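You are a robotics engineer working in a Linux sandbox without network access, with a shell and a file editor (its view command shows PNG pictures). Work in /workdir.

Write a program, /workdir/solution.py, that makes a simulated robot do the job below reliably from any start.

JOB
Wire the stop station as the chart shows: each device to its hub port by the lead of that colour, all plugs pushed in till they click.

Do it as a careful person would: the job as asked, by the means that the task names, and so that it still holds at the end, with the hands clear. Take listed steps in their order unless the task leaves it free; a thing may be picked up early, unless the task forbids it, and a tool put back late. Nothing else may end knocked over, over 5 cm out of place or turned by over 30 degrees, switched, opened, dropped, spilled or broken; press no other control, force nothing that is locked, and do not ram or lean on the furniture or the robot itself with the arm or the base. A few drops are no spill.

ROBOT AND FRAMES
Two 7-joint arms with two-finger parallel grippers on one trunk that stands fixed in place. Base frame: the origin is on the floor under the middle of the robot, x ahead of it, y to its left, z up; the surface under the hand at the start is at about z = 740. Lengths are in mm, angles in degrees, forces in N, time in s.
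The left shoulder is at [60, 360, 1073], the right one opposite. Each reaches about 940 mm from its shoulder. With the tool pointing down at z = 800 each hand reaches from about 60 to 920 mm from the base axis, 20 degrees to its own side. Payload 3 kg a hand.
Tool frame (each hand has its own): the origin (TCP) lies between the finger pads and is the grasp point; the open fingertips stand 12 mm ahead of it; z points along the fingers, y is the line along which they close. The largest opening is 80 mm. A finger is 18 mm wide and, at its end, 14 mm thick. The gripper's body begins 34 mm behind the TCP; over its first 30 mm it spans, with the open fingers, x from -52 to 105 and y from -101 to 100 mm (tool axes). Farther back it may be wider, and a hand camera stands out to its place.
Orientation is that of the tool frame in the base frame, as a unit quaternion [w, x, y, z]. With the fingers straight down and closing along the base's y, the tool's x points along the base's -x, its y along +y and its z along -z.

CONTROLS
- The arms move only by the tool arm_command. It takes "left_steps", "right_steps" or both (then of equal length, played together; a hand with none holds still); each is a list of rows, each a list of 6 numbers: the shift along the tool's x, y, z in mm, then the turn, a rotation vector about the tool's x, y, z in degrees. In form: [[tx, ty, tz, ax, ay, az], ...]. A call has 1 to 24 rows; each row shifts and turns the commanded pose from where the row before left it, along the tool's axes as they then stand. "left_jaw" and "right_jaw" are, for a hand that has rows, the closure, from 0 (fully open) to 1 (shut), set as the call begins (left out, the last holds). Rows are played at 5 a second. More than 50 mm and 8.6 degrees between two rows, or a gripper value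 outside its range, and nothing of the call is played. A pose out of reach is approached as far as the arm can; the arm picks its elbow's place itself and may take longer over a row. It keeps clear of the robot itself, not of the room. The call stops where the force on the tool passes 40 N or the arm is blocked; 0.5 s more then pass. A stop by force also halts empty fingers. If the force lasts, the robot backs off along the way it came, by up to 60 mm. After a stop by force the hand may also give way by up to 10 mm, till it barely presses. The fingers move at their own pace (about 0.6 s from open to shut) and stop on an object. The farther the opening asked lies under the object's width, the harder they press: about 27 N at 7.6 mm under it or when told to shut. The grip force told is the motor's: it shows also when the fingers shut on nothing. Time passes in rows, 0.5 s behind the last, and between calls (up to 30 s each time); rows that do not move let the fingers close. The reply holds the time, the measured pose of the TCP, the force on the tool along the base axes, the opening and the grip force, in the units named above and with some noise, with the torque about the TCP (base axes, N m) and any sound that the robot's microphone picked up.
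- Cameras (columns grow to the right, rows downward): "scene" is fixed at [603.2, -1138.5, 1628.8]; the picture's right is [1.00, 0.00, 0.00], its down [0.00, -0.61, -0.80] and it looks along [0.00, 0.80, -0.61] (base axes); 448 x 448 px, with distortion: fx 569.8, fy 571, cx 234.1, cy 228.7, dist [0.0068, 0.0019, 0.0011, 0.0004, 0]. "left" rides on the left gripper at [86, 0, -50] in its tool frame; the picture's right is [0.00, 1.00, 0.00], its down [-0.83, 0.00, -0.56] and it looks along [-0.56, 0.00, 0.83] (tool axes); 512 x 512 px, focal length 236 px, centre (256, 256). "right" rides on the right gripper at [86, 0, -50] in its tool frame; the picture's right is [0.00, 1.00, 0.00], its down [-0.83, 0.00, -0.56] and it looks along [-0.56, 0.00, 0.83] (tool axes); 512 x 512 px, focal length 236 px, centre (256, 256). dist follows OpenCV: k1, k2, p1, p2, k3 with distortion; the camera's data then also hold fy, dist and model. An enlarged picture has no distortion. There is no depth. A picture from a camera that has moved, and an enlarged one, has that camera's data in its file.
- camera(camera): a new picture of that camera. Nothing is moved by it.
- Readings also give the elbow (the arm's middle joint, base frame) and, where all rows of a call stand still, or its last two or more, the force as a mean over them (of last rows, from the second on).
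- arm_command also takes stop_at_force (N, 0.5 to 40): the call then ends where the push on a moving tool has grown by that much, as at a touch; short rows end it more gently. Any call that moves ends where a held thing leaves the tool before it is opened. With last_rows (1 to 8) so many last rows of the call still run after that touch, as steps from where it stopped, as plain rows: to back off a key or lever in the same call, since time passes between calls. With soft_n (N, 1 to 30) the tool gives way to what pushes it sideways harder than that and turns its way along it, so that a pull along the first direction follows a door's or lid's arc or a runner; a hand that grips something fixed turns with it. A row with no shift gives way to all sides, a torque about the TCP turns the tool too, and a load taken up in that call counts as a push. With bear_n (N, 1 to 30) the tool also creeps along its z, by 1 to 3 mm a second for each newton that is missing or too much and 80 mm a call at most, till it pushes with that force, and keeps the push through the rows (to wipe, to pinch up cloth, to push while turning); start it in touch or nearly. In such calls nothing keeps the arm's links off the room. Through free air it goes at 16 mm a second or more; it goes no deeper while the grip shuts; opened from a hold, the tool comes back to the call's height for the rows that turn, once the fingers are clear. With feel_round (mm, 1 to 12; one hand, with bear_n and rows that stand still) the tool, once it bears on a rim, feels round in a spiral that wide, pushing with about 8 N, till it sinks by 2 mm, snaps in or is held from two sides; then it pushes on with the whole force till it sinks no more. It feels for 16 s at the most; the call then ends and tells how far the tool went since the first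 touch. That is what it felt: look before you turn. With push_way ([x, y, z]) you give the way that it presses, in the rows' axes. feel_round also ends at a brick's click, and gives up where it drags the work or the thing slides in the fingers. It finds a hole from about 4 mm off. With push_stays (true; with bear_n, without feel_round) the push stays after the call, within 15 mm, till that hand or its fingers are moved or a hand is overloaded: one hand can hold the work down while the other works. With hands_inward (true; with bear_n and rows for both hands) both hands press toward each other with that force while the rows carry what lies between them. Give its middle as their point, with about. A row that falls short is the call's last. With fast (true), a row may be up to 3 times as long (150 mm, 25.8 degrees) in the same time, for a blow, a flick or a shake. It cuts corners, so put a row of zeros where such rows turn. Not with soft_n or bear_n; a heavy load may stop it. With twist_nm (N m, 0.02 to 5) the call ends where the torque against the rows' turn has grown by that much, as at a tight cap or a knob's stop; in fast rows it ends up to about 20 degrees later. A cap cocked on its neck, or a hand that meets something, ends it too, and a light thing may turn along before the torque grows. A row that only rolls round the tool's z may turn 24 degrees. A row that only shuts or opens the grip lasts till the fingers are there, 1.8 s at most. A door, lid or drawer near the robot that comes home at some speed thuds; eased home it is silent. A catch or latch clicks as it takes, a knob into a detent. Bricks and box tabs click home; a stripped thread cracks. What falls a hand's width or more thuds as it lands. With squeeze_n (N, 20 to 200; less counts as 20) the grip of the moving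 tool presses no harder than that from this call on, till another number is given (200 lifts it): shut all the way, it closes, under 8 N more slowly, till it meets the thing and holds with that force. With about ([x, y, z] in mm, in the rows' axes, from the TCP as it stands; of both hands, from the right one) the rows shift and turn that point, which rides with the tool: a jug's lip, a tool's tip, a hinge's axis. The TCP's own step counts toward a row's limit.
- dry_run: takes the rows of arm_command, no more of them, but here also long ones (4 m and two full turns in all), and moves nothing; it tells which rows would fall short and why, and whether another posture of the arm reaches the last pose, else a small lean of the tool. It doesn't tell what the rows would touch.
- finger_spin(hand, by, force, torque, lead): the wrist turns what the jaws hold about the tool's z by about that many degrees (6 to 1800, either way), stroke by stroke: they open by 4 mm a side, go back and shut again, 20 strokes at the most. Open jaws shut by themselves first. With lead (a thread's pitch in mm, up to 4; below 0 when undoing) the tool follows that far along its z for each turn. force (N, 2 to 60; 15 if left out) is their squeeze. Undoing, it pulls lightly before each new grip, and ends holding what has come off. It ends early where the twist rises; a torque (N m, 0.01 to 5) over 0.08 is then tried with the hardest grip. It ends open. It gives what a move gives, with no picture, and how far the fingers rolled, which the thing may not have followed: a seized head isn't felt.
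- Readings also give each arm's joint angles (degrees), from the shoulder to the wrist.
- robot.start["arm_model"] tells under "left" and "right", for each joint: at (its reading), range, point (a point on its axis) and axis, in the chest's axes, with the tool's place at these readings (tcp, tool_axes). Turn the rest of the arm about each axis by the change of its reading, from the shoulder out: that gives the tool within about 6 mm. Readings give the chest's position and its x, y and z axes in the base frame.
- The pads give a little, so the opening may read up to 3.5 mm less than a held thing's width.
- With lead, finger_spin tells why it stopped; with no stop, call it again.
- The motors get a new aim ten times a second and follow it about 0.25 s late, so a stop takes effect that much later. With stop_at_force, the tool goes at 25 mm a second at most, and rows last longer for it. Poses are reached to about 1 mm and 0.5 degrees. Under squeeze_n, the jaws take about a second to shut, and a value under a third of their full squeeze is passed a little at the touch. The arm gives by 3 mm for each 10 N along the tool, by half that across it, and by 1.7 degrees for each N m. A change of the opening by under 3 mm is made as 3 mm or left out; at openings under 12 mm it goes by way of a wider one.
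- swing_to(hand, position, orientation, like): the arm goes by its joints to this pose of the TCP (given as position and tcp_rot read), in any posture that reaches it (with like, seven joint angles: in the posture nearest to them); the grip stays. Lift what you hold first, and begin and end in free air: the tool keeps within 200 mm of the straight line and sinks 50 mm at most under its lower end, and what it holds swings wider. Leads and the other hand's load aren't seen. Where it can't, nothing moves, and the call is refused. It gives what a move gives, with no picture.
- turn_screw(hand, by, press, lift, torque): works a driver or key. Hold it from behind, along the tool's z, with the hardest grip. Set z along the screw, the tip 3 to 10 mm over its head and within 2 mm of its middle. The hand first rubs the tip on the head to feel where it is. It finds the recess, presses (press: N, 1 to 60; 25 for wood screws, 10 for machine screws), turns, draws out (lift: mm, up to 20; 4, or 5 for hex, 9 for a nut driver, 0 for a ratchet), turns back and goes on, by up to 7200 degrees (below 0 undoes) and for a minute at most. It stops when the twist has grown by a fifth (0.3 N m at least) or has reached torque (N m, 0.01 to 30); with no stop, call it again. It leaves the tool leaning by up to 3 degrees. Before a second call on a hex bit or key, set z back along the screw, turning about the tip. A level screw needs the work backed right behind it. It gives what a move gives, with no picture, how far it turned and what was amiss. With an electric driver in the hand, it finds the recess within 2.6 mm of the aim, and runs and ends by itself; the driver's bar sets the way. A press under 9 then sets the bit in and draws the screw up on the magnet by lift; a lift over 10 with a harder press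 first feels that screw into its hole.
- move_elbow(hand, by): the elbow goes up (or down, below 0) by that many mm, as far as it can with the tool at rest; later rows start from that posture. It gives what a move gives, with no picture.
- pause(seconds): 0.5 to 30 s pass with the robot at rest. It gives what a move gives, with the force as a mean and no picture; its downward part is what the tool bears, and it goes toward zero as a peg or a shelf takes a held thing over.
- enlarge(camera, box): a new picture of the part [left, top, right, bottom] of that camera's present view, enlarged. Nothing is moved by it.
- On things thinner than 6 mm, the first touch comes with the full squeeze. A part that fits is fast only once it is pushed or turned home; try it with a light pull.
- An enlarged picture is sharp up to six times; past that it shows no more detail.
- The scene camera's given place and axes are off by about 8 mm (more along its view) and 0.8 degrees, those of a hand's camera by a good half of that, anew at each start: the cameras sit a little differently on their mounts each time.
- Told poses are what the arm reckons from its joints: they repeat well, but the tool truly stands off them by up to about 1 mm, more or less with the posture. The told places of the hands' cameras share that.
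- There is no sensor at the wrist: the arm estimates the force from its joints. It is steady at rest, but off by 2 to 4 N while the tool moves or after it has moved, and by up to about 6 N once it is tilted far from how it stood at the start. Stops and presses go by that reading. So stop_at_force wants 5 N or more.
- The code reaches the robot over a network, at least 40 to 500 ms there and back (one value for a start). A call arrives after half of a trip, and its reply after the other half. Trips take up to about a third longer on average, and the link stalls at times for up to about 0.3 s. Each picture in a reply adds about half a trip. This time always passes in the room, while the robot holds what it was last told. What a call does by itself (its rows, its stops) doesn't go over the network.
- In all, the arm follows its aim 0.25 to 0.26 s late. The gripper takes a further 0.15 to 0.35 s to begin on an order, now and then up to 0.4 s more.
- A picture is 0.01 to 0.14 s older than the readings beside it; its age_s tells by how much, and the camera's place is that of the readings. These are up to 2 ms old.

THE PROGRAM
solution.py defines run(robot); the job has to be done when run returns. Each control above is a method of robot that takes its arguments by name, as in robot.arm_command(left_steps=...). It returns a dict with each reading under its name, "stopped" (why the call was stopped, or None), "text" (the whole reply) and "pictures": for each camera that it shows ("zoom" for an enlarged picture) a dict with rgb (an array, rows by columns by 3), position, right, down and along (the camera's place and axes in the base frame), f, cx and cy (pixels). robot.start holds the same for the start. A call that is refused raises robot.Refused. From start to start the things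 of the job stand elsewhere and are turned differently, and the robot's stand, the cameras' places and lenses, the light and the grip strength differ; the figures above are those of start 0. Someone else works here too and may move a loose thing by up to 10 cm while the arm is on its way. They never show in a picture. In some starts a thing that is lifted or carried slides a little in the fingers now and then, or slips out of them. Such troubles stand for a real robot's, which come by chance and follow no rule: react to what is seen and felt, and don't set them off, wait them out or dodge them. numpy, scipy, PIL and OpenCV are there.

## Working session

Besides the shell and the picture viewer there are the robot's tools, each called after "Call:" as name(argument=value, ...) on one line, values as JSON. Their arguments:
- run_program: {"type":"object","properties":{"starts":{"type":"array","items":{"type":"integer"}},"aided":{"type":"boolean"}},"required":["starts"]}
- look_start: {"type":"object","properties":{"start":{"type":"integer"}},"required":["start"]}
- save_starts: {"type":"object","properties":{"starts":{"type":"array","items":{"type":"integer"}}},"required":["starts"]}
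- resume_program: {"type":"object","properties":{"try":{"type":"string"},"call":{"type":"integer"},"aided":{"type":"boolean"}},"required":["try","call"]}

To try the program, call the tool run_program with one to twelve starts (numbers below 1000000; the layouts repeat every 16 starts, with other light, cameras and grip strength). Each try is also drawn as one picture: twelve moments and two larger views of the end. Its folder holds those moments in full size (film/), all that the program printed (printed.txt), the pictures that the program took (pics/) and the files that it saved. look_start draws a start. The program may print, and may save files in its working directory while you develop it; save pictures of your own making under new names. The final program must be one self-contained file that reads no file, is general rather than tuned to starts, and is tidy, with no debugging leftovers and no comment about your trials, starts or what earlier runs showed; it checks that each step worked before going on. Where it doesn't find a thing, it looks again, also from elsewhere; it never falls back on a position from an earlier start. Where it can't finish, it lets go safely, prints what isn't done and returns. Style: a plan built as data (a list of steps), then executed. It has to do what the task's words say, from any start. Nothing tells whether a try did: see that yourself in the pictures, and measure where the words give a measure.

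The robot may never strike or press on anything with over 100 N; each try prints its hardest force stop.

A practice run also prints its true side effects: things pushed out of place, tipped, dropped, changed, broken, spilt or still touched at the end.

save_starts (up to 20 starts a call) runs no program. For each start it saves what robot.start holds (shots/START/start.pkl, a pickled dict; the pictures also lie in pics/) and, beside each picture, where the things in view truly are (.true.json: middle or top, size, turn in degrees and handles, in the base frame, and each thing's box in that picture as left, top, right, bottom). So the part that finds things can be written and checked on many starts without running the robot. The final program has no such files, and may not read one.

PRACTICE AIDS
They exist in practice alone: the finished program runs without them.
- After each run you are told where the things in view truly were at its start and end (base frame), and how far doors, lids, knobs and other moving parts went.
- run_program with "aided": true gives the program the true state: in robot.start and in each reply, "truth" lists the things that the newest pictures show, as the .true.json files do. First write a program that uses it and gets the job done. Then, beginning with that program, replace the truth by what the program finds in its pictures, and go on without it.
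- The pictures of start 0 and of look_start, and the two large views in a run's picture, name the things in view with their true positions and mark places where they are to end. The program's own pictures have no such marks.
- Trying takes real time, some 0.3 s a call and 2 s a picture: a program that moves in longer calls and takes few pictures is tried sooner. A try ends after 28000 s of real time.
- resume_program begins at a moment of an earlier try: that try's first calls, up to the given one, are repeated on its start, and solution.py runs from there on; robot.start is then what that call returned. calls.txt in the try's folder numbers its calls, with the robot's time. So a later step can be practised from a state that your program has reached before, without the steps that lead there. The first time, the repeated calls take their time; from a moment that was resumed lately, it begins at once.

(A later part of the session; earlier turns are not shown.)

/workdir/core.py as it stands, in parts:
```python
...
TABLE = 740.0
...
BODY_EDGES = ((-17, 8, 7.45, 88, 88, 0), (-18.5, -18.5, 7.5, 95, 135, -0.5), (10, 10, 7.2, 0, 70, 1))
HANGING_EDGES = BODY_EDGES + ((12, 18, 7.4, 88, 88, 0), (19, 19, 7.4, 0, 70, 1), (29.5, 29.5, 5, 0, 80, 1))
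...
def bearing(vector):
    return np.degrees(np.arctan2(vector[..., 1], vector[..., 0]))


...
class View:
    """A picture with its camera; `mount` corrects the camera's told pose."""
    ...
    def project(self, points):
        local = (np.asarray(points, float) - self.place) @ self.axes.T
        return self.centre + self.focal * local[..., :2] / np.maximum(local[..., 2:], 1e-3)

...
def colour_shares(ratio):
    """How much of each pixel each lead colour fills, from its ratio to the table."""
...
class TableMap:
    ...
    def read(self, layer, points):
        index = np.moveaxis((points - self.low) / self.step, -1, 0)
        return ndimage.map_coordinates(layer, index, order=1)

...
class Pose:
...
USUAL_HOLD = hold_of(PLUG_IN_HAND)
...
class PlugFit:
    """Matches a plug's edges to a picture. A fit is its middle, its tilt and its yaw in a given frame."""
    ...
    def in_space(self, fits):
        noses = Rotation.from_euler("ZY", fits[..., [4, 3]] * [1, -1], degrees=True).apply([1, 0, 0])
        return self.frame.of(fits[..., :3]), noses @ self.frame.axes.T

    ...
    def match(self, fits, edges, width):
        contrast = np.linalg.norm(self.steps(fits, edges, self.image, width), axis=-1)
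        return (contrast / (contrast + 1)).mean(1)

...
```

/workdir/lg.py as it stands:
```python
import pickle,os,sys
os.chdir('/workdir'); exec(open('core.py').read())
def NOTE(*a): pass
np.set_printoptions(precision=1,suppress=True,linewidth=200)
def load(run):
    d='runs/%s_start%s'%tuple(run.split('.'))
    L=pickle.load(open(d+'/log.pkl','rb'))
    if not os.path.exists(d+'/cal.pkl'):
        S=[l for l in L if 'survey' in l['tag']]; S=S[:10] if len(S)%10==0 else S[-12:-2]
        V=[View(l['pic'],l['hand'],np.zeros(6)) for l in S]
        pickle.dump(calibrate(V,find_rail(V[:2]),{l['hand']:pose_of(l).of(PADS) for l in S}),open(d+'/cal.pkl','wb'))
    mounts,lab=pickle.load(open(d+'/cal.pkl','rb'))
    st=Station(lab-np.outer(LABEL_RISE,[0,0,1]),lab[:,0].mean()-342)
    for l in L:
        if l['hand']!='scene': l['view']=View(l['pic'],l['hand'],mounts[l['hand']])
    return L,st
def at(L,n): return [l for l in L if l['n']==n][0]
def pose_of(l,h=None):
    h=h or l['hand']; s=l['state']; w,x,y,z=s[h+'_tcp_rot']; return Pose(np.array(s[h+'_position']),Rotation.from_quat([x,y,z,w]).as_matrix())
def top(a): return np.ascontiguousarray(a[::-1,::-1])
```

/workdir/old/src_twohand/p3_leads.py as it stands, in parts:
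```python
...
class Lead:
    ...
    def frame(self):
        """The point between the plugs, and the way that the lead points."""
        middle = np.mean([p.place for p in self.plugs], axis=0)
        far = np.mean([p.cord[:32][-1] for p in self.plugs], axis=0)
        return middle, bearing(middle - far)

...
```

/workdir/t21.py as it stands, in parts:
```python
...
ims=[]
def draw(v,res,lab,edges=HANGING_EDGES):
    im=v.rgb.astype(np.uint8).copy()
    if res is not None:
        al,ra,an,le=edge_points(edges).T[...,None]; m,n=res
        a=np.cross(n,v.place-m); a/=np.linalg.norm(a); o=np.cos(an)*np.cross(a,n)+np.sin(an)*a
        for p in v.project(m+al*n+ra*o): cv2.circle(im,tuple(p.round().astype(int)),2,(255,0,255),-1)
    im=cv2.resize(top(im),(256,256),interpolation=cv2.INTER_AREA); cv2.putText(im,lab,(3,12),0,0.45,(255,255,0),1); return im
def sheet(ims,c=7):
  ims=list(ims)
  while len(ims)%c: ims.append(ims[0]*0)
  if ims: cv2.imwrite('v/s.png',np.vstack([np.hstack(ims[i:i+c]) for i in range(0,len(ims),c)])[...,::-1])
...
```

View /workdir/v/s.png

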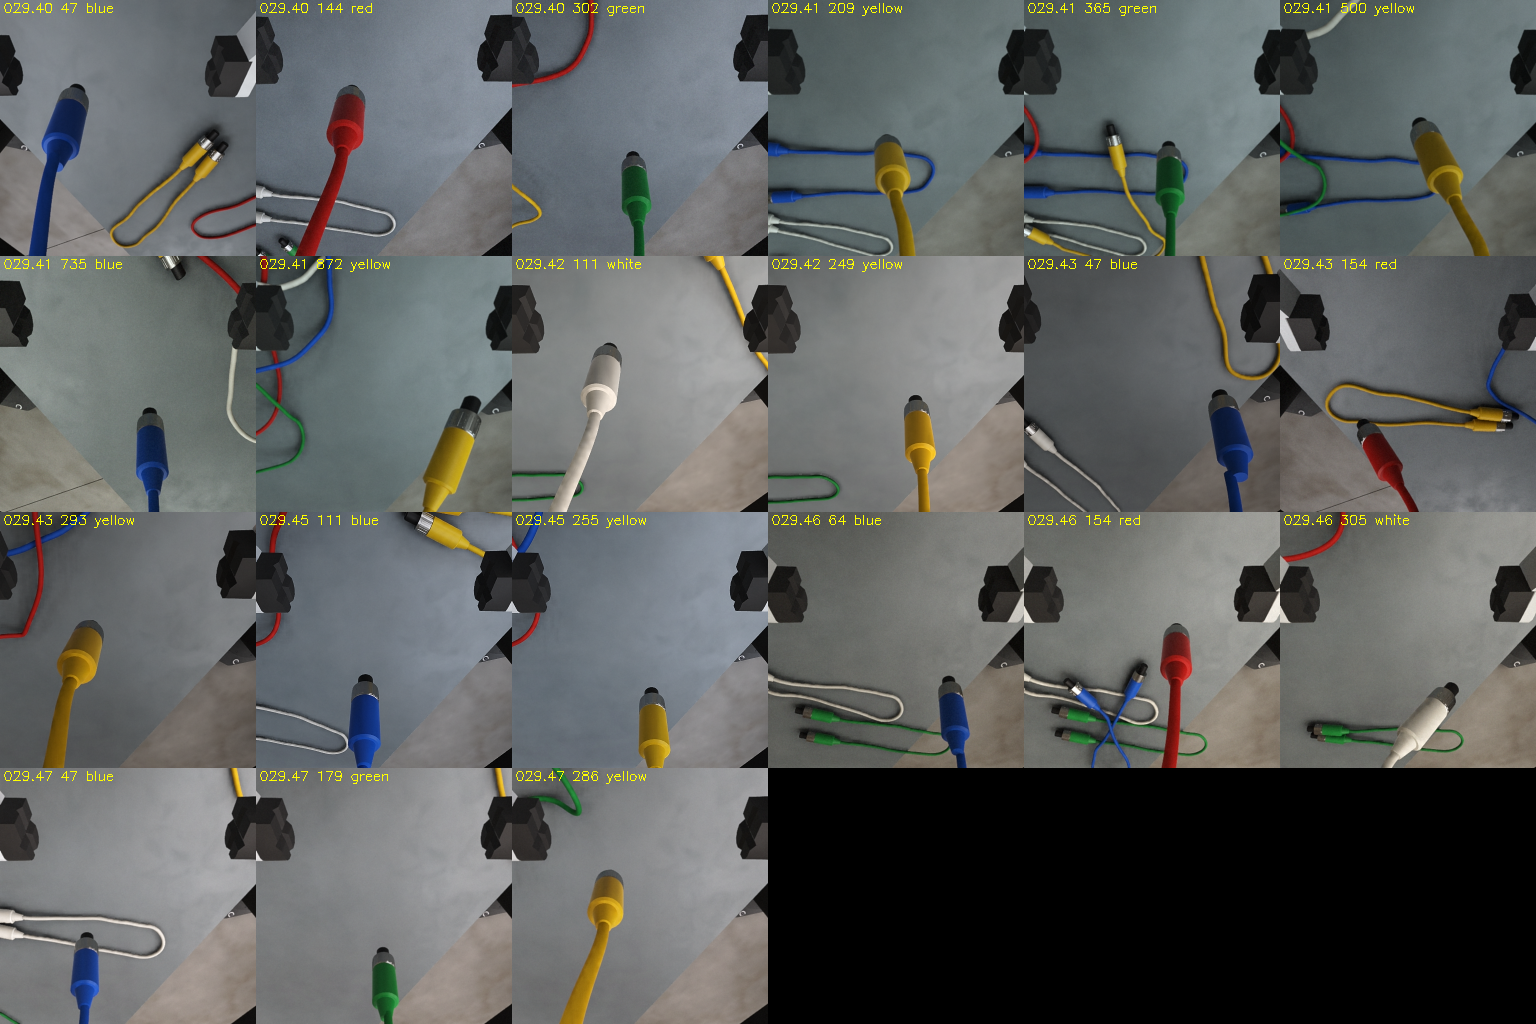

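```bash
cd /workdir && cat > t34.py <<'E'
exec(open('t21.py').read().split("if __name__")[0])
from scipy.stats import qmc
D=pickle.load(open('hang.pkl','rb'))
def basis_of(fitter,around):
    sight = around[:3] - (fitter.view.place - fitter.frame.place) @ fitter.frame.axes
    sight /= np.linalg.norm(sight)
    aside = np.cross(sight, [1, 0, 0]) / np.hypot(*sight[1:])
    return block_diag([sight, aside, np.cross(aside, sight)], np.eye(2))
def beam(fitter,score,fits,stages):
    rng=np.random.default_rng(0); B=basis_of(fitter,np.zeros(5))
    for keep,n,width,spans in stages:
        s=np.concatenate([score(f,width) for f in np.array_split(fits,len(fits)//2000+1)])
        fits=fits[np.argsort(-s)[:keep]]
        for _ in range(3):
            steps=rng.normal(size=(keep,n,5))*spans; steps[:,0]=0
            tries=fits[:,None]+steps@B
            fits=tries[np.arange(keep),score(tries.reshape(-1,5),width).reshape(keep,n).argmax(1)]
    return fits[score(fits,width).argmax()]
def find(view,colour,edge,near,nose,spread):
    rays = view.rays(np.moveaxis(np.indices(view.rgb.shape[:2])[::-1], 0, -1))
    on_table = view.place[0] + rays[..., 0] * (TABLE - view.place[2]) / rays[..., 2] > edge + 3
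    ratio = cv2.GaussianBlur((view.rgb + 2) / (np.median(view.rgb[on_table], axis=0) + 2), (0, 0), 1.5)
    share = np.clip(colour_shares(ratio)[colour] / 0.25, 0, 1) * (on_table | (colour != "white"))
    if colour=='white': share=np.clip(ratio.min(-1)/1.2-0.3,0,1)
    share = cv2.GaussianBlur(share.astype(np.float32), (0, 0), 3)
    fitter = PlugFit(view, Pose(near, Rotation.align_vectors([nose], [[1, 0, 0]])[0].as_matrix()))
    def score(fits, width):
        return fitter.steps(fits, BODY_EDGES, share, 3 * width).mean(1) + 2 * fitter.match(fits, HANGING_EDGES, width)
    a=min(spread,40)
    fits=(2*qmc.Sobol(5,seed=0).random(2**15 if spread>20 else 2**10)-1)*[spread,spread,spread,a,a]
    fit=beam(fitter,score,fits,((150,12,1.5,(7,1.5,2.5,7,7)),(30,30,0.8,(4,0.7,1.2,4,4)),(6,100,0.3,(2,0.3,0.6,2,2)),(1,300,0.3,(1,0.15,0.3,1,1))))
    return fitter.in_space(fit), fitter.match(fit,HANGING_EDGES,0.3)[0], score(fit,0.3)[0], fitter, score
if __name__=='__main__':
  E=[];T=[]
  sel=[d for d in D if (d['spread']>20)==(sys.argv[1]=='far') and (len(sys.argv)<3 or d['colour'] in sys.argv[2:])]
  for d in sel:
    v=View(d['pic'],d['hand'],d['mount']); t=d['true']; t0=time.time()
    res,m,s,fitter,score=find(v,d['colour'],d['edge'],d['near'],d['nose'],d['spread']); T.append(time.time()-t0)
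    tm,tn=d['fit']; l=tn@fitter.frame.axes; tf=np.array([*((tm-fitter.frame.place)@fitter.frame.axes),np.degrees(np.arcsin(l[2])),bearing(l)])
    e=(res[0]-t['centre'])@(d['pose'][1]@USUAL_HOLD.axes); dt=np.degrees(np.arccos(-res[1][2]))-t['tilt']
    if abs(e[0])>6 or abs(e[1:]).max()>4 or abs(dt)>6 or m<0.6:
        print(d['run'],d['n'],d['colour'],'off',(t['centre']-d['near']).round(),'err',e,'tilt %d%+.0f'%(t['tilt'],dt),'m %.2f s %.2f | true m %.2f s %.2f'%(m,s,d['match'],score(tf,0.3)[0]))
        ims.append(draw(v,res,'%s %d'%(d['run'],d['n'])))
    else: E.append([*e,dt,100*m,100*s])
  print(len(E),len(sel),np.mean(E,0),np.std(E,0),np.min(E,0),'%.1fs'%np.mean(T)); sheet(ims,6)
E
timeout 560 python3 t34.py far
```

```text
029.40 47 blue off [ 1. 45.  8.] err [ 1.7  0.9 -4.3] tilt 10-1 m 0.77 s 2.30 | true m 0.75 s 2.22
029.40 64 blue off [  3. -29.   6.] err [2.6 0.1 5.7] tilt 2+0 m 0.70 s 2.07 | true m 0.50 s 1.36
029.40 81 blue off [-21.   3.   3.] err [0.7 4.2 2. ] tilt 7+0 m 0.77 s 2.24 | true m 0.42 s 1.01
029.40 190 white off [-3.  8. -2.] err [ 46.8 -70.2 -20.6] tilt 4+32 m 0.66 s 1.57 | true m 0.61 s 1.22
029.41 413 white off [-25.   0.  14.] err [-3.1 20.7 28.9] tilt 7+36 m 0.68 s 1.63 | true m 0.61 s 1.31
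029.41 430 white off [-10.   0.  12.] err [ 1.  63.2 19.7] tilt 3+34 m 0.67 s 1.61 | true m 0.61 s 1.34
029.41 449 white off [ 8. 34.  4.] err [-32.6  19.5  21. ] tilt 8+26 m 0.61 s 1.68 | true m 0.62 s 1.22
029.42 182 white off [-16. -14.  23.] err [-49.9 -12.6  65.2] tilt 36+22 m 0.66 s 1.56 | true m 0.66 s 1.39
029.43 47 blue off [-29. -24.   8.] err [ 0.6 -4.9 -0.1] tilt 5+1 m 0.73 s 2.26 | true m 0.39 s 0.95
029.43 227 white off [-3.  9. -1.] err [ 43.5 -79.2  31.3] tilt 4+41 m 0.65 s 1.74 | true m 0.62 s 1.39
029.45 208 white off [-5. -7.  0.] err [ 10.5 -51.9  30.5] tilt 3+32 m 0.66 s 1.77 | true m 0.65 s 1.38
029.46 81 blue off [-31.  20.   6.] err [ 2.6 -0.4 -8.6] tilt 6+4 m 0.65 s 1.87 | true m 0.59 s 1.69
029.46 98 blue off [  9. -23.   4.] err [-0.8 -2.9  4.6] tilt 6-1 m 0.75 s 2.24 | true m 0.49 s 1.34
029.46 267 white off [-8.  3. 28.] err [ 21.3 -42.6  47.3] tilt 12+23 m 0.58 s 1.55 | true m 0.60 s 1.39
029.46 286 white off [41.  6. -5.] err [-46.2  14.5 -26.7] tilt 2+61 m 0.67 s 1.70 | true m 0.66 s 1.42
029.46 305 white off [-11.  -4.  17.] err [ 59.1 -63.5  21.3] tilt 36-1 m 0.56 s 1.43 | true m 0.68 s 1.56
029.46 331 white off [-12.  -6.   8.] err [ 43.2 -59.7  23.7] tilt 9+26 m 0.56 s 1.45 | true m 0.55 s 1.16
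029.46 390 white off [-8.  3.  2.] err [-43.7 -23.2   8.8] tilt 17+40 m 0.58 s 1.58 | true m 0.66 s 1.41
029.46 463 white off [-9.  2.  6.] err [-38.5 -22.4   6.6] tilt 14+53 m 0.64 s 1.74 | true m 0.63 s 1.27
029.47 109 white off [24.  0. 12.] err [ 23.1  51.2 -37.6] tilt 3+45 m 0.71 s 1.67 | true m 0.67 s 1.52
029.47 128 white off [ 30. -20.  -6.] err [ -3.1   0.7 -11. ] tilt 4+24 m 0.57 s 1.40 | true m 0.65 s 1.41
62 83 [ -0.8  -0.1   0.3  -0.2  71.8 213.7] [ 1.1  0.9  1.1  1.2  2.6 16.1] [ -3.4  -3.2  -2.2  -2.9  66.  147.8] 1.4s
```

View /workdir/v/s.png

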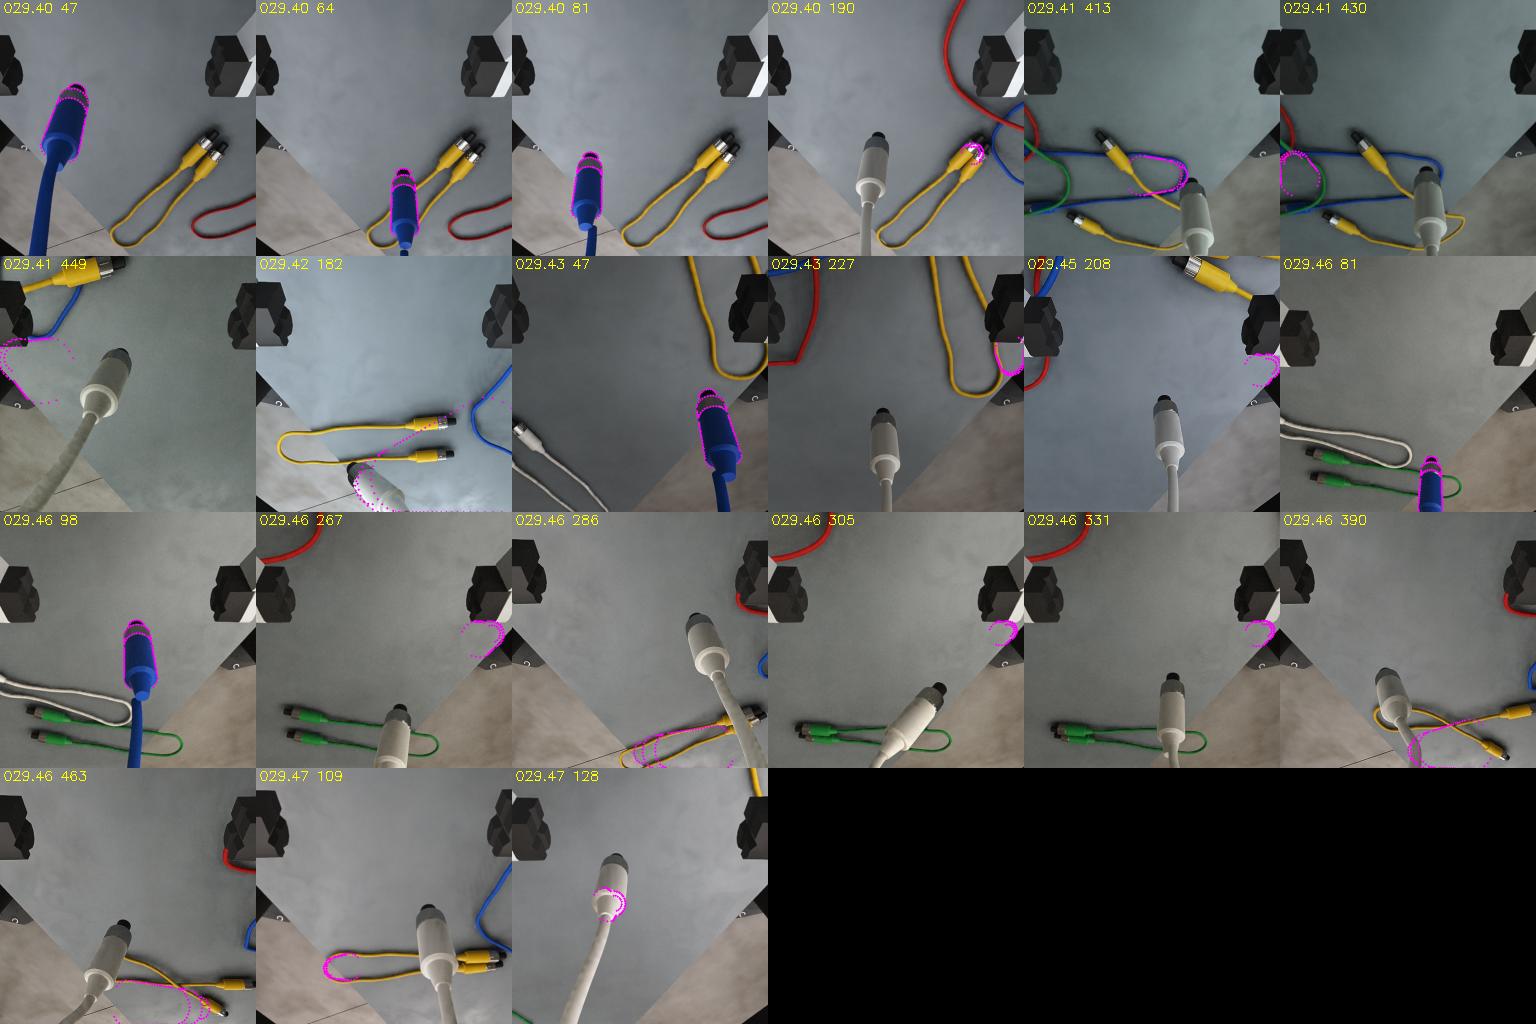

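```bash
cd /workdir && cat > t35.py <<'E'
exec(open('t21.py').read().split("if __name__")[0])
D=pickle.load(open('hang.pkl','rb'))
S=[d for d in D if d['spread']>20 and d['colour']=='white']
ims=[]
for d in S:
    v=View(d['pic'],d['hand'],d['mount'])
    rays = v.rays(np.moveaxis(np.indices(v.rgb.shape[:2])[::-1], 0, -1))
    on_table = v.place[0] + rays[..., 0] * (TABLE - v.place[2]) / rays[..., 2] > d['edge'] + 3
    ratio = cv2.GaussianBlur((v.rgb + 2) / (np.median(v.rgb[on_table], axis=0) + 2), (0, 0), 2)
    a=np.log(ratio[...,0]/ratio[...,2]); b=np.log(ratio[...,1]**2/ratio[...,0]/ratio[...,2])
    m,n=d['fit']; p=v.project(m+np.array([-10,0,14])[:,None]*n).round().astype(int).clip(0,511)
    print(d['run'],d['n'],(100*a[p[:,1],p[:,0]]),(100*b[p[:,1],p[:,0]]),100*ratio[p[:,1],p[:,0],1],'floor',100*np.median(a[~on_table]).round(2),100*np.median(b[~on_table]).round(2))
    v.rgb=np.clip(np.stack([128+a*600,128+b*900,128+a*0],-1),0,255)
    ims.append(draw(v,None,'%s %d'%(d['run'],d['n'])))
sheet(ims,6)
E
python3 t35.py
```

```text
029.40 190 [12.4  9.2 10.3] [1.2 1.7 0.4] [104.7  72.2  71.2] floor 12.0 -3.0
029.41 413 [14.1 13.8 12.8] [0.7 1.5 0.3] [104.1  87.4  84.4] floor 16.0 -3.0
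029.41 430 [14.9 14.5 13.6] [-0.7 -0.3  0.1] [110.4  83.2  86.1] floor 16.0 -3.0
029.41 449 [14.2 12.3 12.8] [-0.7  2.4  2. ] [119.   68.6  68.1] floor 14.0 -4.0
029.42 92 [12.8  7.6  7. ] [0.2 0.7 1.6] [133.5  90.1  81.1] floor 13.0 -3.0
029.42 111 [11.5  9.7  9.6] [-1.7 -0.9 -1.3] [164.1  97.9  93.8] floor 14.0 -3.0
029.42 165 [13.1 12.7 14.1] [2.  1.3 2.1] [104.7 103.   76. ] floor 13.0 -2.0
029.42 182 [11.7 10.9 10.4] [0.6 1.3 1.1] [106.9 102.   98.1] floor 13.0 -3.0
029.43 227 [12.8 14.5 13.6] [0.5 0.7 1.3] [145.8  99.1  96.3] floor 16.0 -2.0
029.45 208 [13.8 13.4 13.3] [-0.1  0.6  1. ] [129.4  96.6  92. ] floor 15.000001 -3.0
029.46 267 [14.9 15.  14.3] [1.8 0.7 0.7] [110.9 103.4  97.5] floor 15.000001 -2.0
029.46 286 [10.2  9.6  9.2] [1.2 2.3 1.3] [138.6  80.4  81.3] floor 12.0 -2.0
029.46 305 [11.6 11.4 11.8] [-0.4 -0.5 -0.5] [145.2 144.3 128.7] floor 15.000001 -1.0
029.46 331 [13.4 13.1 14.4] [ 0.4 -0.4  0.7] [102.9 103.8  90.7] floor 16.0 -3.0
029.46 390 [14.3  8.   8.9] [2.5 2.7 2.8] [93.  69.4 70.7] floor 12.0 -2.0
029.46 463 [13.8 12.2 11.6] [2.4 2.6 2.7] [80.3 79.1 70.4] floor 13.0 -2.0
029.47 109 [11.7  8.7  8.9] [1.8 1.4 1.8] [127.8  88.9  82.9] floor 13.0 -3.0
029.47 128 [ 9.6 11.8 12.5] [-0.   0.7  1.5] [153.4 101.3  96.8] floor 14.0 -2.0
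```

View /workdir/v/s.png

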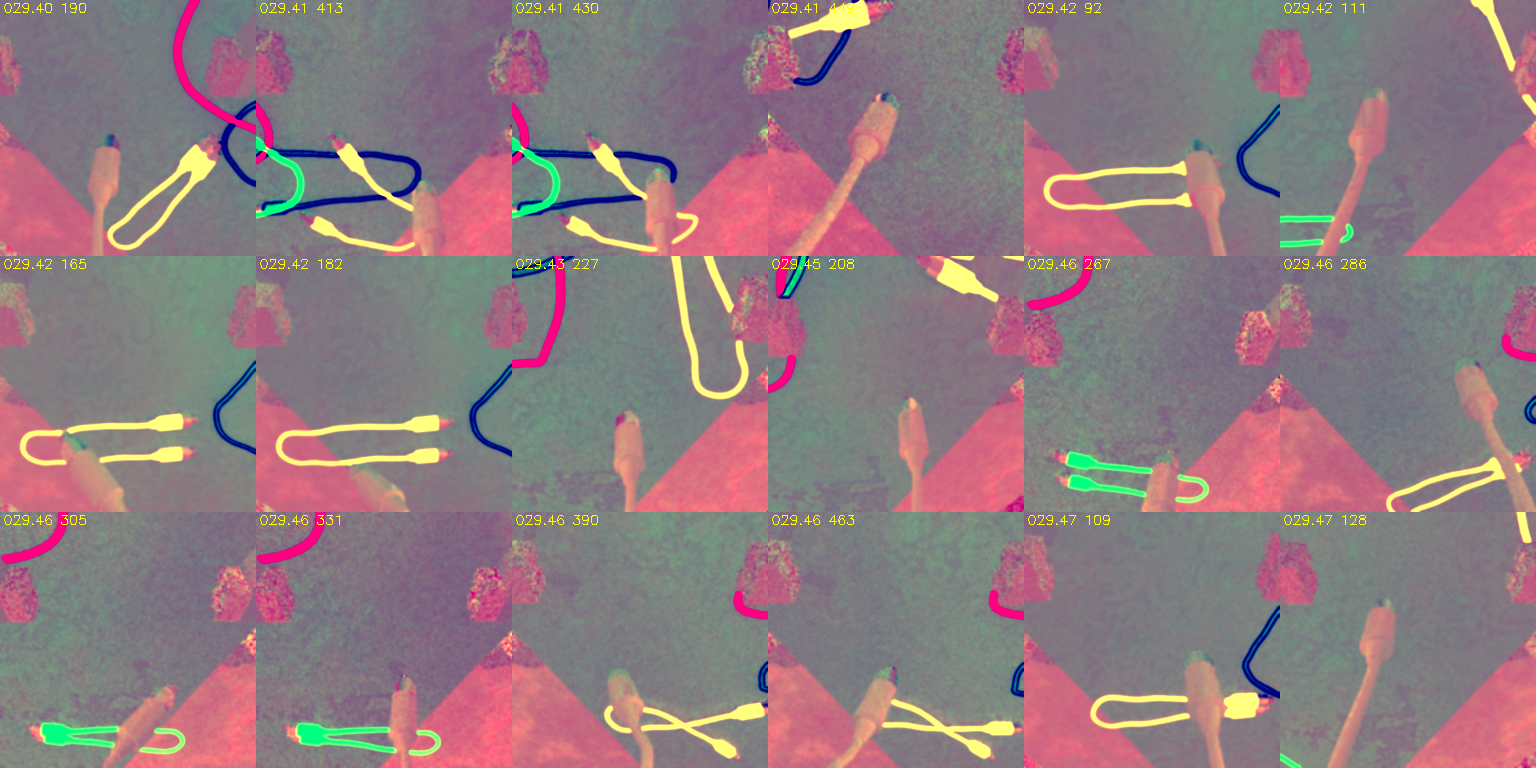

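```bash
cd /workdir && python3 - <<'E'
s=open('t34.py').read()
s=s.replace("if colour=='white': share=np.clip(ratio.min(-1)/1.2-0.3,0,1)","if colour=='white': share=np.clip((0.09-abs(ratio[...,0]/ratio[...,2]-1.14))/0.04,0,1)*(ratio.min(-1)>0.5)*on_table")
open('t34.py','w').write(s)
E
timeout 560 python3 t34.py far white;  cp v/s.png v/s1.png; timeout 400 python3 t34.py near
```

```text
029.41 413 white off [-25.   0.  14.] err [13.9  0.7 -0.3] tilt 7+19 m 0.63 s 1.56 | true m 0.61 s 1.42
029.42 165 white off [-22.   3.  23.] err [-21.3  -9.8  35.7] tilt 36+2 m 0.52 s 1.36 | true m 0.68 s 1.66
029.42 182 white off [-16. -14.  23.] err [-24.4  -1.4  35.2] tilt 36+8 m 0.76 s 1.57 | true m 0.66 s 1.48
029.46 267 white off [-8.  3. 28.] err [14.7 -2.4 -4.4] tilt 12+16 m 0.64 s 1.66 | true m 0.60 s 1.60
029.46 331 white off [-12.  -6.   8.] err [-0.6  0.3 -4.7] tilt 9-3 m 0.63 s 1.78 | true m 0.55 s 1.60
13 18 [  0.3   0.1  -1.    0.6  64.4 194.1] [ 1.5  0.7  1.3  1.   2.8 11.2] [ -1.4  -1.7  -3.6  -1.   60.1 173.6] 1.4s
029.40 49 blue off [-16. -70.  -3.] err [-18.   22.5  89.5] tilt 3+12 m 0.34 s 0.68 | true m 0.72 s 2.10
029.40 66 blue off [ 6. 38. -3.] err [-35.2 -35.8 -31.6] tilt 7+21 m 0.56 s 1.11 | true m 0.28 s 0.22
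029.40 192 white off [0. 0. 0.] err [-6.6  3.4 -4.2] tilt 4+15 m 0.52 s 1.70 | true m 0.56 s 1.67
029.41 350 green off [-43.   9.   2.] err [-14.6  28.6  47.8] tilt 5+11 m 0.36 s 0.72 | true m 0.67 s 2.04
029.41 415 white off [14. -3. -2.] err [-2.2 -2.2 -0.6] tilt 4+2 m 0.55 s 1.71 | true m 0.56 s 1.68
029.41 432 white off [0. 0. 0.] err [-2.9  0.2  1.3] tilt 3+2 m 0.55 s 1.71 | true m 0.56 s 1.69
029.41 451 white off [0. 0. 0.] err [-0.4 -0.3  0.7] tilt 8+1 m 0.54 s 1.79 | true m 0.55 s 1.77
029.41 874 yellow off [-15.  32.   4.] err [-15.7  11.1  50.3] tilt 40-6 m 0.38 s 0.77 | true m 0.77 s 2.33
029.42 94 white off [0. 0. 1.] err [-1.3  0.8  0.4] tilt 3-0 m 0.57 s 1.73 | true m 0.57 s 1.72
029.42 113 white off [0. 0. 0.] err [-4.   0.5  0.3] tilt 5-2 m 0.59 s 1.95 | true m 0.60 s 1.94
029.43 49 blue off [28. 16. -4.] err [-29.2 -37.1  14.2] tilt 3+14 m 0.55 s 1.10 | true m 0.68 s 2.22
029.43 229 white off [0. 0. 0.] err [-2.3 -0.5  0.6] tilt 4-0 m 0.55 s 1.81 | true m 0.56 s 1.75
029.46 49 blue off [  7. -33.  -1.] err [-19.6   3.9 -46. ] tilt 5+33 m 0.78 s 1.55 | true m 0.46 s 1.14
029.46 66 blue off [23. -5. -3.] err [-7.8 -2.7  1. ] tilt 5-1 m 0.57 s 1.99 | true m 0.68 s 2.17
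029.46 83 blue off [ 13. -25.  -3.] err [-0.6 -0.3 -6.2] tilt 5+0 m 0.72 s 2.29 | true m 0.49 s 1.39
029.46 100 blue off [-10.   4.   0.] err [-2.6  1.8 -4.7] tilt 4-0 m 0.72 s 2.21 | true m 0.55 s 1.63
029.46 288 white off [0. 0. 0.] err [ 6.5 -1.4 -6.5] tilt 2+14 m 0.49 s 1.54 | true m 0.56 s 1.50
029.46 465 white off [0. 0. 0.] err [ 0.2 -0.4 -0.8] tilt 14+0 m 0.60 s 1.74 | true m 0.60 s 1.74
029.47 49 blue off [-16. -38.   0.] err [-17.4  42.9 -34. ] tilt 4+53 m 0.64 s 1.28 | true m 0.35 s 0.92
029.47 111 white off [-1.  0. -1.] err [ 2.9  1.1 -5.6] tilt 3+13 m 0.46 s 1.55 | true m 0.55 s 1.39
029.47 130 white off [0. 0. 0.] err [-2.  -0.1 -0.5] tilt 4+1 m 0.59 s 1.77 | true m 0.60 s 1.70
62 83 [ -2.4  -0.2   0.6  -0.2  69.9 219.7] [ 1.5  0.8  1.1  1.1  3.2 12.4] [ -5.5  -1.8  -2.1  -2.4  60.1 171.8] 0.4s
```

```bash
cd /workdir && timeout 400 python3 t34.py near white >/dev/null; python3 -c "
import cv2,numpy as np
a=cv2.imread('v/s.png');b=cv2.imread('v/s1.png');cv2.imwrite('v/s.png',np.vstack([a,b]))"
```

```text
(no output)
```

View /workdir/v/s.png

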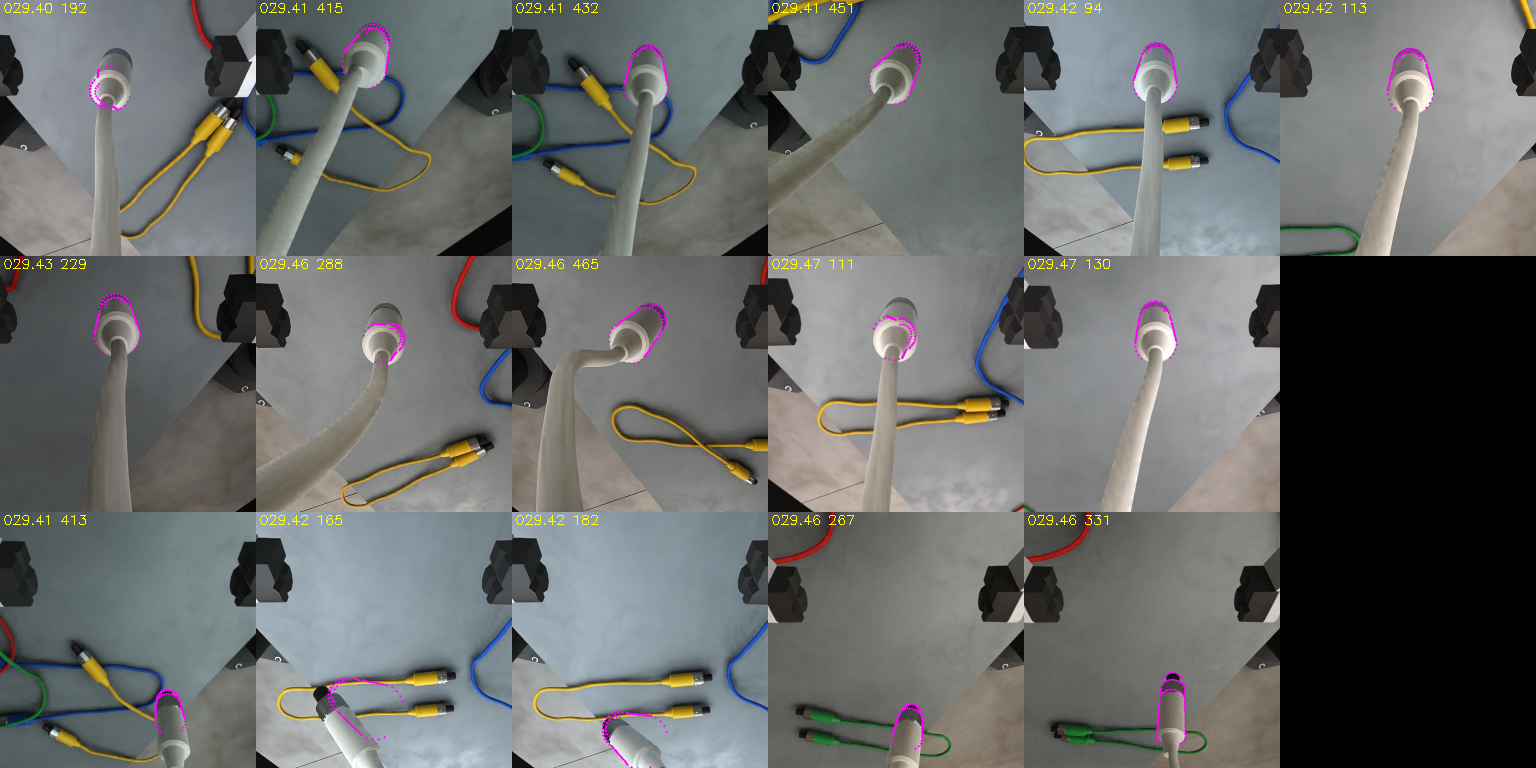

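```bash
cd /workdir && cat kin.py; for d in runs/029_start* runs/028_start*; do echo $d $(grep -m1 -E '^  # [0-9]+\.[0-9]+ \[' $d/trace.txt); done; grep -n SHORT runs/029_start41/trace.txt | head -3 | cut -c1-700; ls shots
```

```text
import numpy as np,pickle
from scipy.spatial.transform import Rotation as R
from scipy import optimize
S=pickle.load(open('shots/0/start.pkl','rb'))
def fk(hand,q,model=None,chest=None):
    m=(model or S['arm_model'])[hand]; c=np.array(chest or S['chest position'])
    Rm=np.eye(3); t=np.zeros(3); pts=[];axs=[]
    for i in range(7):
        p=Rm@np.array(m['point'][i])+t; a=Rm@np.array(m['axis'][i]); a/=np.linalg.norm(a)
        pts.append(p+c);axs.append(a)
        r=R.from_rotvec(a*np.radians(q[i]-m['at'][i])).as_matrix()
        Rm=r@Rm; t=r@(t-p)+p
    return Rm@np.array(m['tcp'])+t+c, Rm@np.array(m['tool_axes']).T, np.array(pts), np.array(axs)
def swivel(hand,q):
    _,_,p,_=fk(hand,q); s,e,w=p[1],p[3],p[4]
    u=(w-s)/np.linalg.norm(w-s); up=np.array([0,0,1.])-u[2]*u; up/=np.linalg.norm(up); left=np.cross(up,u)
    return np.degrees(np.arctan2((e-s)@left*(1 if hand=='left' else -1),(e-s)@up))
def ik(hand,pose,sw,q0):
    def f(q):
        p,A,_,_=fk(hand,q)
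        return np.r_[p-pose.place,3*R.from_matrix(A.T@pose.axes).as_rotvec(degrees=True),swivel(hand,q)-sw]
    r=optimize.least_squares(f,q0); return r.x,np.abs(r.fun).max()
def segd(a,b,c,d):
    t=np.linspace(0,1,15)[:,None]; P=a+(b-a)*t; Q=c+(d-c)*t
    return np.linalg.norm(P[:,None]-Q,axis=-1).min()
def parts(hand,q):
    p,A,pts,ax=fk(hand,q); z=A[:,2]; f=p-207*z
    return dict(up=(pts[1],pts[3]),fore=(pts[3],pts[4]),j6=(pts[4]-50*ax[5],pts[4]+50*ax[5]),link=(pts[4],f),fl=(f-50*z,p-110*z))
def near(ql,qr):
    a,b=parts('left',ql),parts('right',qr)
    return sorted((round(segd(*a[i],*b[j])),i,j) for i in a for j in b)[:3]
def jac(hand,q):
    p,A,pts,ax=fk(hand,q)
    return p,A,np.vstack([np.cross(ax,p-pts).T/1000,ax.T*0.3])
def track(hand,q,pose,n=40):
    from scipy.spatial.transform import Slerp
    q=np.array(q,float); p0,A0,_=jac(hand,q); sl=Slerp([0,1],R.from_matrix([A0,pose.axes])); qs=[]
    for s in np.linspace(0,1,n+1)[1:]:
        for _ in range(2):
            p,A,J=jac(hand,q)
            e=np.r_[(p0+(pose.place-p0)*s-p)/1000,0.3*(sl(s)*R.from_matrix(A).inv()).as_rotvec()]
            q+=np.degrees(J.T@np.linalg.solve(J@J.T+1e-5*np.eye(6),e))
        qs.append(q.copy())
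    return np.array(qs)
runs/029_start40 # 744.8799713652163 [744.9 34.6 785.4] 400.0
runs/029_start41 # 793.991447747527 [794.1 84.7 784.7] 448.0
runs/029_start42 # 745.7223386765463 [745.6 -14.7 785.7] 402.0
runs/029_start43 # 795.3709169648589 [795.4 34.8 785.2] 450.0
runs/029_start44 # 796.1337910183568 [796.2 34.9 784.5] 452.0
runs/029_start45 # 744.6236458430498 [744.7 34.9 784.7] 400.0
runs/029_start46 # 794.0805363010344 [794.1 -64.5 784.6] 450.0
runs/029_start47 # 744.5661211972265 [744.6 -14.9 784.9] 400.0
runs/028_start32 # 744.3571663858486 [744.4 35.5 786.2] 400.0
runs/028_start33 # 744.5394148669045 [744.5 34.9 784.6] 400.0
runs/028_start34 # 744.0674673962653 [744.1 132.6 786.4] 400.0
runs/028_start37 # 744.4101095350372 [744.5 -16.1 785.2] 400.0
119:SHORT ['right hand out of reach, approached as far as the arm can: row 4 (row 4: the arm is stretched; short by 0.0 mm and 0.0 degrees)'] [-115.4, 17.0, 96.2, 130.9, -21.4, 52.9, -5.7] [26.8, 88.0, 40.9, 25.0, -58.3, 59.6, 49.6]
127:SHORT ['right hand out of reach, approached as far as the arm can: row 4 (row 4: the arm is stretched; short by 0.0 mm and 0.0 degrees)'] [-115.4, 17.0, 96.2, 130.9, -21.4, 52.9, -5.7] [27.6, 87.1, 36.4, 25.2, -53.5, 59.1, 48.6]
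203:SHORT ['right hand out of reach, approached as far as the arm can: row 3, 4 (row 3: the arm is stretched; short by 0.0 mm and 0.0 degrees)'] [-108.5, -21.7, 84.5, 130.7, 26.9, 54.4, -40.8] [33.9, 84.0, 9.5, 26.6, -22.4, 56.5, 43.5]
0
1
10
11
12
13
14
15
2
3
4
5
6
7
8
9
```

```bash
cd /workdir && sed -n 95,135p runs/029_start41/trace.txt | cut -c1-220; python3 - <<'E'
import json,glob,numpy as np,pickle
for s in range(16):
    T={}
    for f in glob.glob('shots/%d/**/*.true.json'%s,recursive=True):
        j=json.load(open(f))
        for t in (j if isinstance(j,list) else j.get('things',j)): T[t['name']]=t
    if s==0: print(list(T))
    h=[t for n,t in T.items() if 'hub' in n][:1]
    st=pickle.load(open('shots/%d/start.pkl'%s,'rb'))
    print(s,[(t['name'],t.get('centre') or t.get('top')) for t in h],st['chest position'])
E
```

```text
  # carry_to_rail
52 t 98.5 l [692.9, 232.1, 872.1] F [-0.5, 0.2, -0.6] w 13.6  held [10.1 -0.1 -7.1] tilt 89  
52 t 98.5 r [689.3, -37.5, 955.4] F [-2.5, 1.1, -0.7] w 13.6  held [13.7  0.6 -8.4] tilt 89  
53 t 101.0 l [733.0, 325.6, 837.5] F [-1.7, -0.1, -0.5] w 13.6  held [10.   0.4 -7.5] tilt 89  
53 t 101.0 r [723.6, 66.2, 838.4] F [-0.3, 1.3, -0.3] w 13.6  held [13.4  0.9 -7.4] tilt 89  
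54 enlarge right
  #  HOLD [14.5 -0.  -7.5  2.2  0.7] 66.06312
  # plug_into_device
55 t 102.8 l [735.0, 325.2, 800.2] F [0.1, 0.3, 0.0] w 13.6  held [10.  -0.2 -7.2] tilt 89  
56 enlarge left
  #  HOLD [ 8.8  0.  -7.5 -0.5 -0.1] 73.875656
57 t 104.7 l [749.9, 325.0, 791.8] F [0.2, -0.2, -2.1] w 13.6  held [10.  -0.  -7.9] tilt 90  
58 t 109.4 l [767.0, 324.4, 792.7] F [-2.9, 1.2, -2.5] w 13.6  held [10.   0.6 -7.7] tilt 89 stopped in row 4 (left hand): it sank and bears again, or is held from two sides; the commanded pose is now the measured one sn
  # [17.2 -0.6  0.5]
59 t 110.5 l [767.1, 324.4, 791.9] F [-0.9, 1.5, -1.9] w 25.7   
60 t 111.9 l [744.0, 324.2, 857.8] F [-1.2, 1.9, 0.4] w 25.7   
61 t 114.3 l [533.7, 544.3, 1000.1] F [-2.2, 0.4, 0.4] w 25.7   
  # plug_into_hub
62 t 115.2 r [734.3, 124.2, 832.9] F [0.2, 1.7, -1.0] w 13.6  held [13.7 -0.1 -7.9] tilt 89  
63 t 116.4 r [733.7, 125.2, 801.3] F [-0.4, 2.2, -0.8] w 13.6  held [14.3 -0.3 -7.3] tilt 89  
64 enlarge right
  #  HOLD [13.4 -0.3 -8.5 -0.4  0.4] 65.825966
65 t 118.2 r [744.7, 124.8, 792.8] F [0.3, 2.9, -0.9] w 13.6  held [14.2  0.3 -7.9] tilt 90  
66 t 127.3 r [759.9, 124.4, 793.6] F [-7.9, 2.7, 0.2] w 13.6  held [14.2  0.5 -7.5] tilt 89  
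SHORT ['right hand out of reach, approached as far as the arm can: row 4 (row 4: the arm is stretched; short by 0.0 mm and 0.0 degrees)'] [-115.4, 17.0, 96.2, 130.9, -21.4, 52.9, -5.7] [26.8, 88.0, 40.9, 25.0, -58.3, 59.
  # [15.2 -0.6  0.5]
67 t 128.9 r [738.0, 122.4, 794.5] F [-1.6, 1.2, -0.5] w 13.6  held [14.   0.5 -7.4] tilt 89  
68 t 129.7 r [729.9, 124.5, 800.6] F [-0.5, 0.3, -0.3] w 13.6  held [14.1  0.6 -7.7] tilt 89  
69 enlarge right
  #  HOLD [14.2 -0.2 -8.4 -0.4 -0.4] 66.223404
70 t 131.4 r [743.2, 125.2, 793.2] F [-1.6, 1.1, -0.5] w 13.6  held [13.7  0.8 -8.3] tilt 89  
71 t 141.2 r [759.9, 123.8, 793.9] F [-1.7, 5.7, -3.1] w 13.6  held [14.2  0.1 -7.7] tilt 88  
SHORT ['right hand out of reach, approached as far as the arm can: row 4 (row 4: the arm is stretched; short by 0.0 mm and 0.0 degrees)'] [-115.4, 17.0, 96.2, 130.9, -21.4, 52.9, -5.7] [27.6, 87.1, 36.4, 25.2, -53.5, 59.
  # [16.  -0.9  0.9]
72 t 142.7 r [737.6, 121.1, 795.0] F [0.4, 1.6, -0.8] w 13.6  held [14.5  0.8 -8.8] tilt 87  
73 t 143.5 r [729.1, 125.1, 800.4] F [-0.3, 1.3, -0.5] w 13.6  held [13.8  0.9 -8.5] tilt 88  
74 enlarge right
  #  HOLD [24.9  0.4 -6.7 -8.5  0.7] 69.00765
75 t 145.4 r [732.4, 124.8, 787.5] F [-0.8, 1.4, -1.4] w 13.6  held [14.5  0.3 -8.8] tilt 96  
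76 t 160.6 r [757.1, 126.5, 788.2] F [-0.2, 2.1, -1.5] w 13.6  held [14.   0.3 -8. ] tilt 96 stopped in row 4 (right hand): it sank and bears again, or is held from two sides; the commanded pose is now the measured one 
  # [24.5  1.9  0.5]
['yellow lead', 'yellow plug', 'green lead', 'green plug', 'red lead', 'red plug', 'blue lead', 'blue plug', 'white lead', 'white plug']
0 [] [0.0, 0.1, 1073.1]
1 [] [-0.1, -0.1, 1073.1]
2 [] [-0.1, 0.0, 1072.9]
3 [] [0.0, 0.1, 1073.0]
4 [] [-0.1, 0.1, 1072.9]
5 [] [0.1, 0.1, 1073.0]
6 [] [-0.2, 0.1, 1073.1]
7 [] [-0.2, -0.1, 1073.0]
8 [] [0.1, 0.1, 1072.8]
9 [] [0.1, -0.0, 1072.9]
10 [] [-0.0, -0.1, 1073.0]
11 [] [0.2, 0.1, 1072.8]
12 [] [0.1, 0.1, 1073.2]
13 [] [-0.1, 0.0, 1073.1]
14 [] [0.0, 0.2, 1073.0]
15 [] [0.0, 0.1, 1073.0]
```

```bash
cd /workdir && for d in runs/0[12]*_start*; do s=${d##*start}; l=$(grep -m1 -E '^  # [0-9]+\.[0-9]+ \[' $d/trace.txt 2>/dev/null); [ -n "$l" ] && echo $((s%16)) $l; done | awk '{gsub(/\[/,"");printf "%d %.0f %.0f\n",$1,$3/5,$5/5}' | sort -n | uniq | awk '{print $1,$2*5,$3*5}' | tr '\n' ';'; python3 - <<'E'
import pickle,numpy as np
S=pickle.load(open('/workdir/shots/0/start.pkl','rb'))
m=S['arm_model']['right']
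for k in m: print(k,np.round(m[k],2).tolist())
E
```

```text
0 745 35;1 745 35;2 745 135;3 745 -15;4 745 35;5 745 -15;6 745 35;7 745 35;8 745 35;9 795 85;10 745 -15;11 795 35;12 795 35;13 745 35;14 795 -65;15 745 -15;at [6.63, -2.15, 4.9, 115.81, 0.22, 66.31, 11.58]
range [[-164.0, 164.0], [-99.0, 99.0], [-164.0, 164.0], [6.0, 174.0], [-164.0, 164.0], [-33.0, 179.0], [-209.0, 119.0]]
point [[60.0, -360.0, 0.0], [60.0, -360.0, 0.0], [48.2, -361.4, 315.8], [129.0, -344.9, 318.9], [506.1, -268.2, 240.3], [506.1, -268.2, 240.3], [592.4, -250.7, 133.3]]
axis [[0.0, 0.0, 1.0], [-0.12, 0.99, 0.0], [-0.04, -0.0, 1.0], [-0.2, 0.98, -0.0], [0.9, 0.18, -0.4], [-0.2, 0.98, 0.0], [0.0, 0.0, -1.0]]Traceback (most recent call last):
  File "<stdin>", line 4, in <module>
    return _wrapfunc(a, 'round', decimals=decimals, out=out)
    return _wrapit(obj, method, *args, **kwds)
    result = getattr(arr, method)(*args, **kwds)
numpy._core._exceptions._UFuncOutputCastingError: Cannot cast ufunc 'multiply' output from dtype('float64') to dtype('bool') with casting rule 'same_kind'
```

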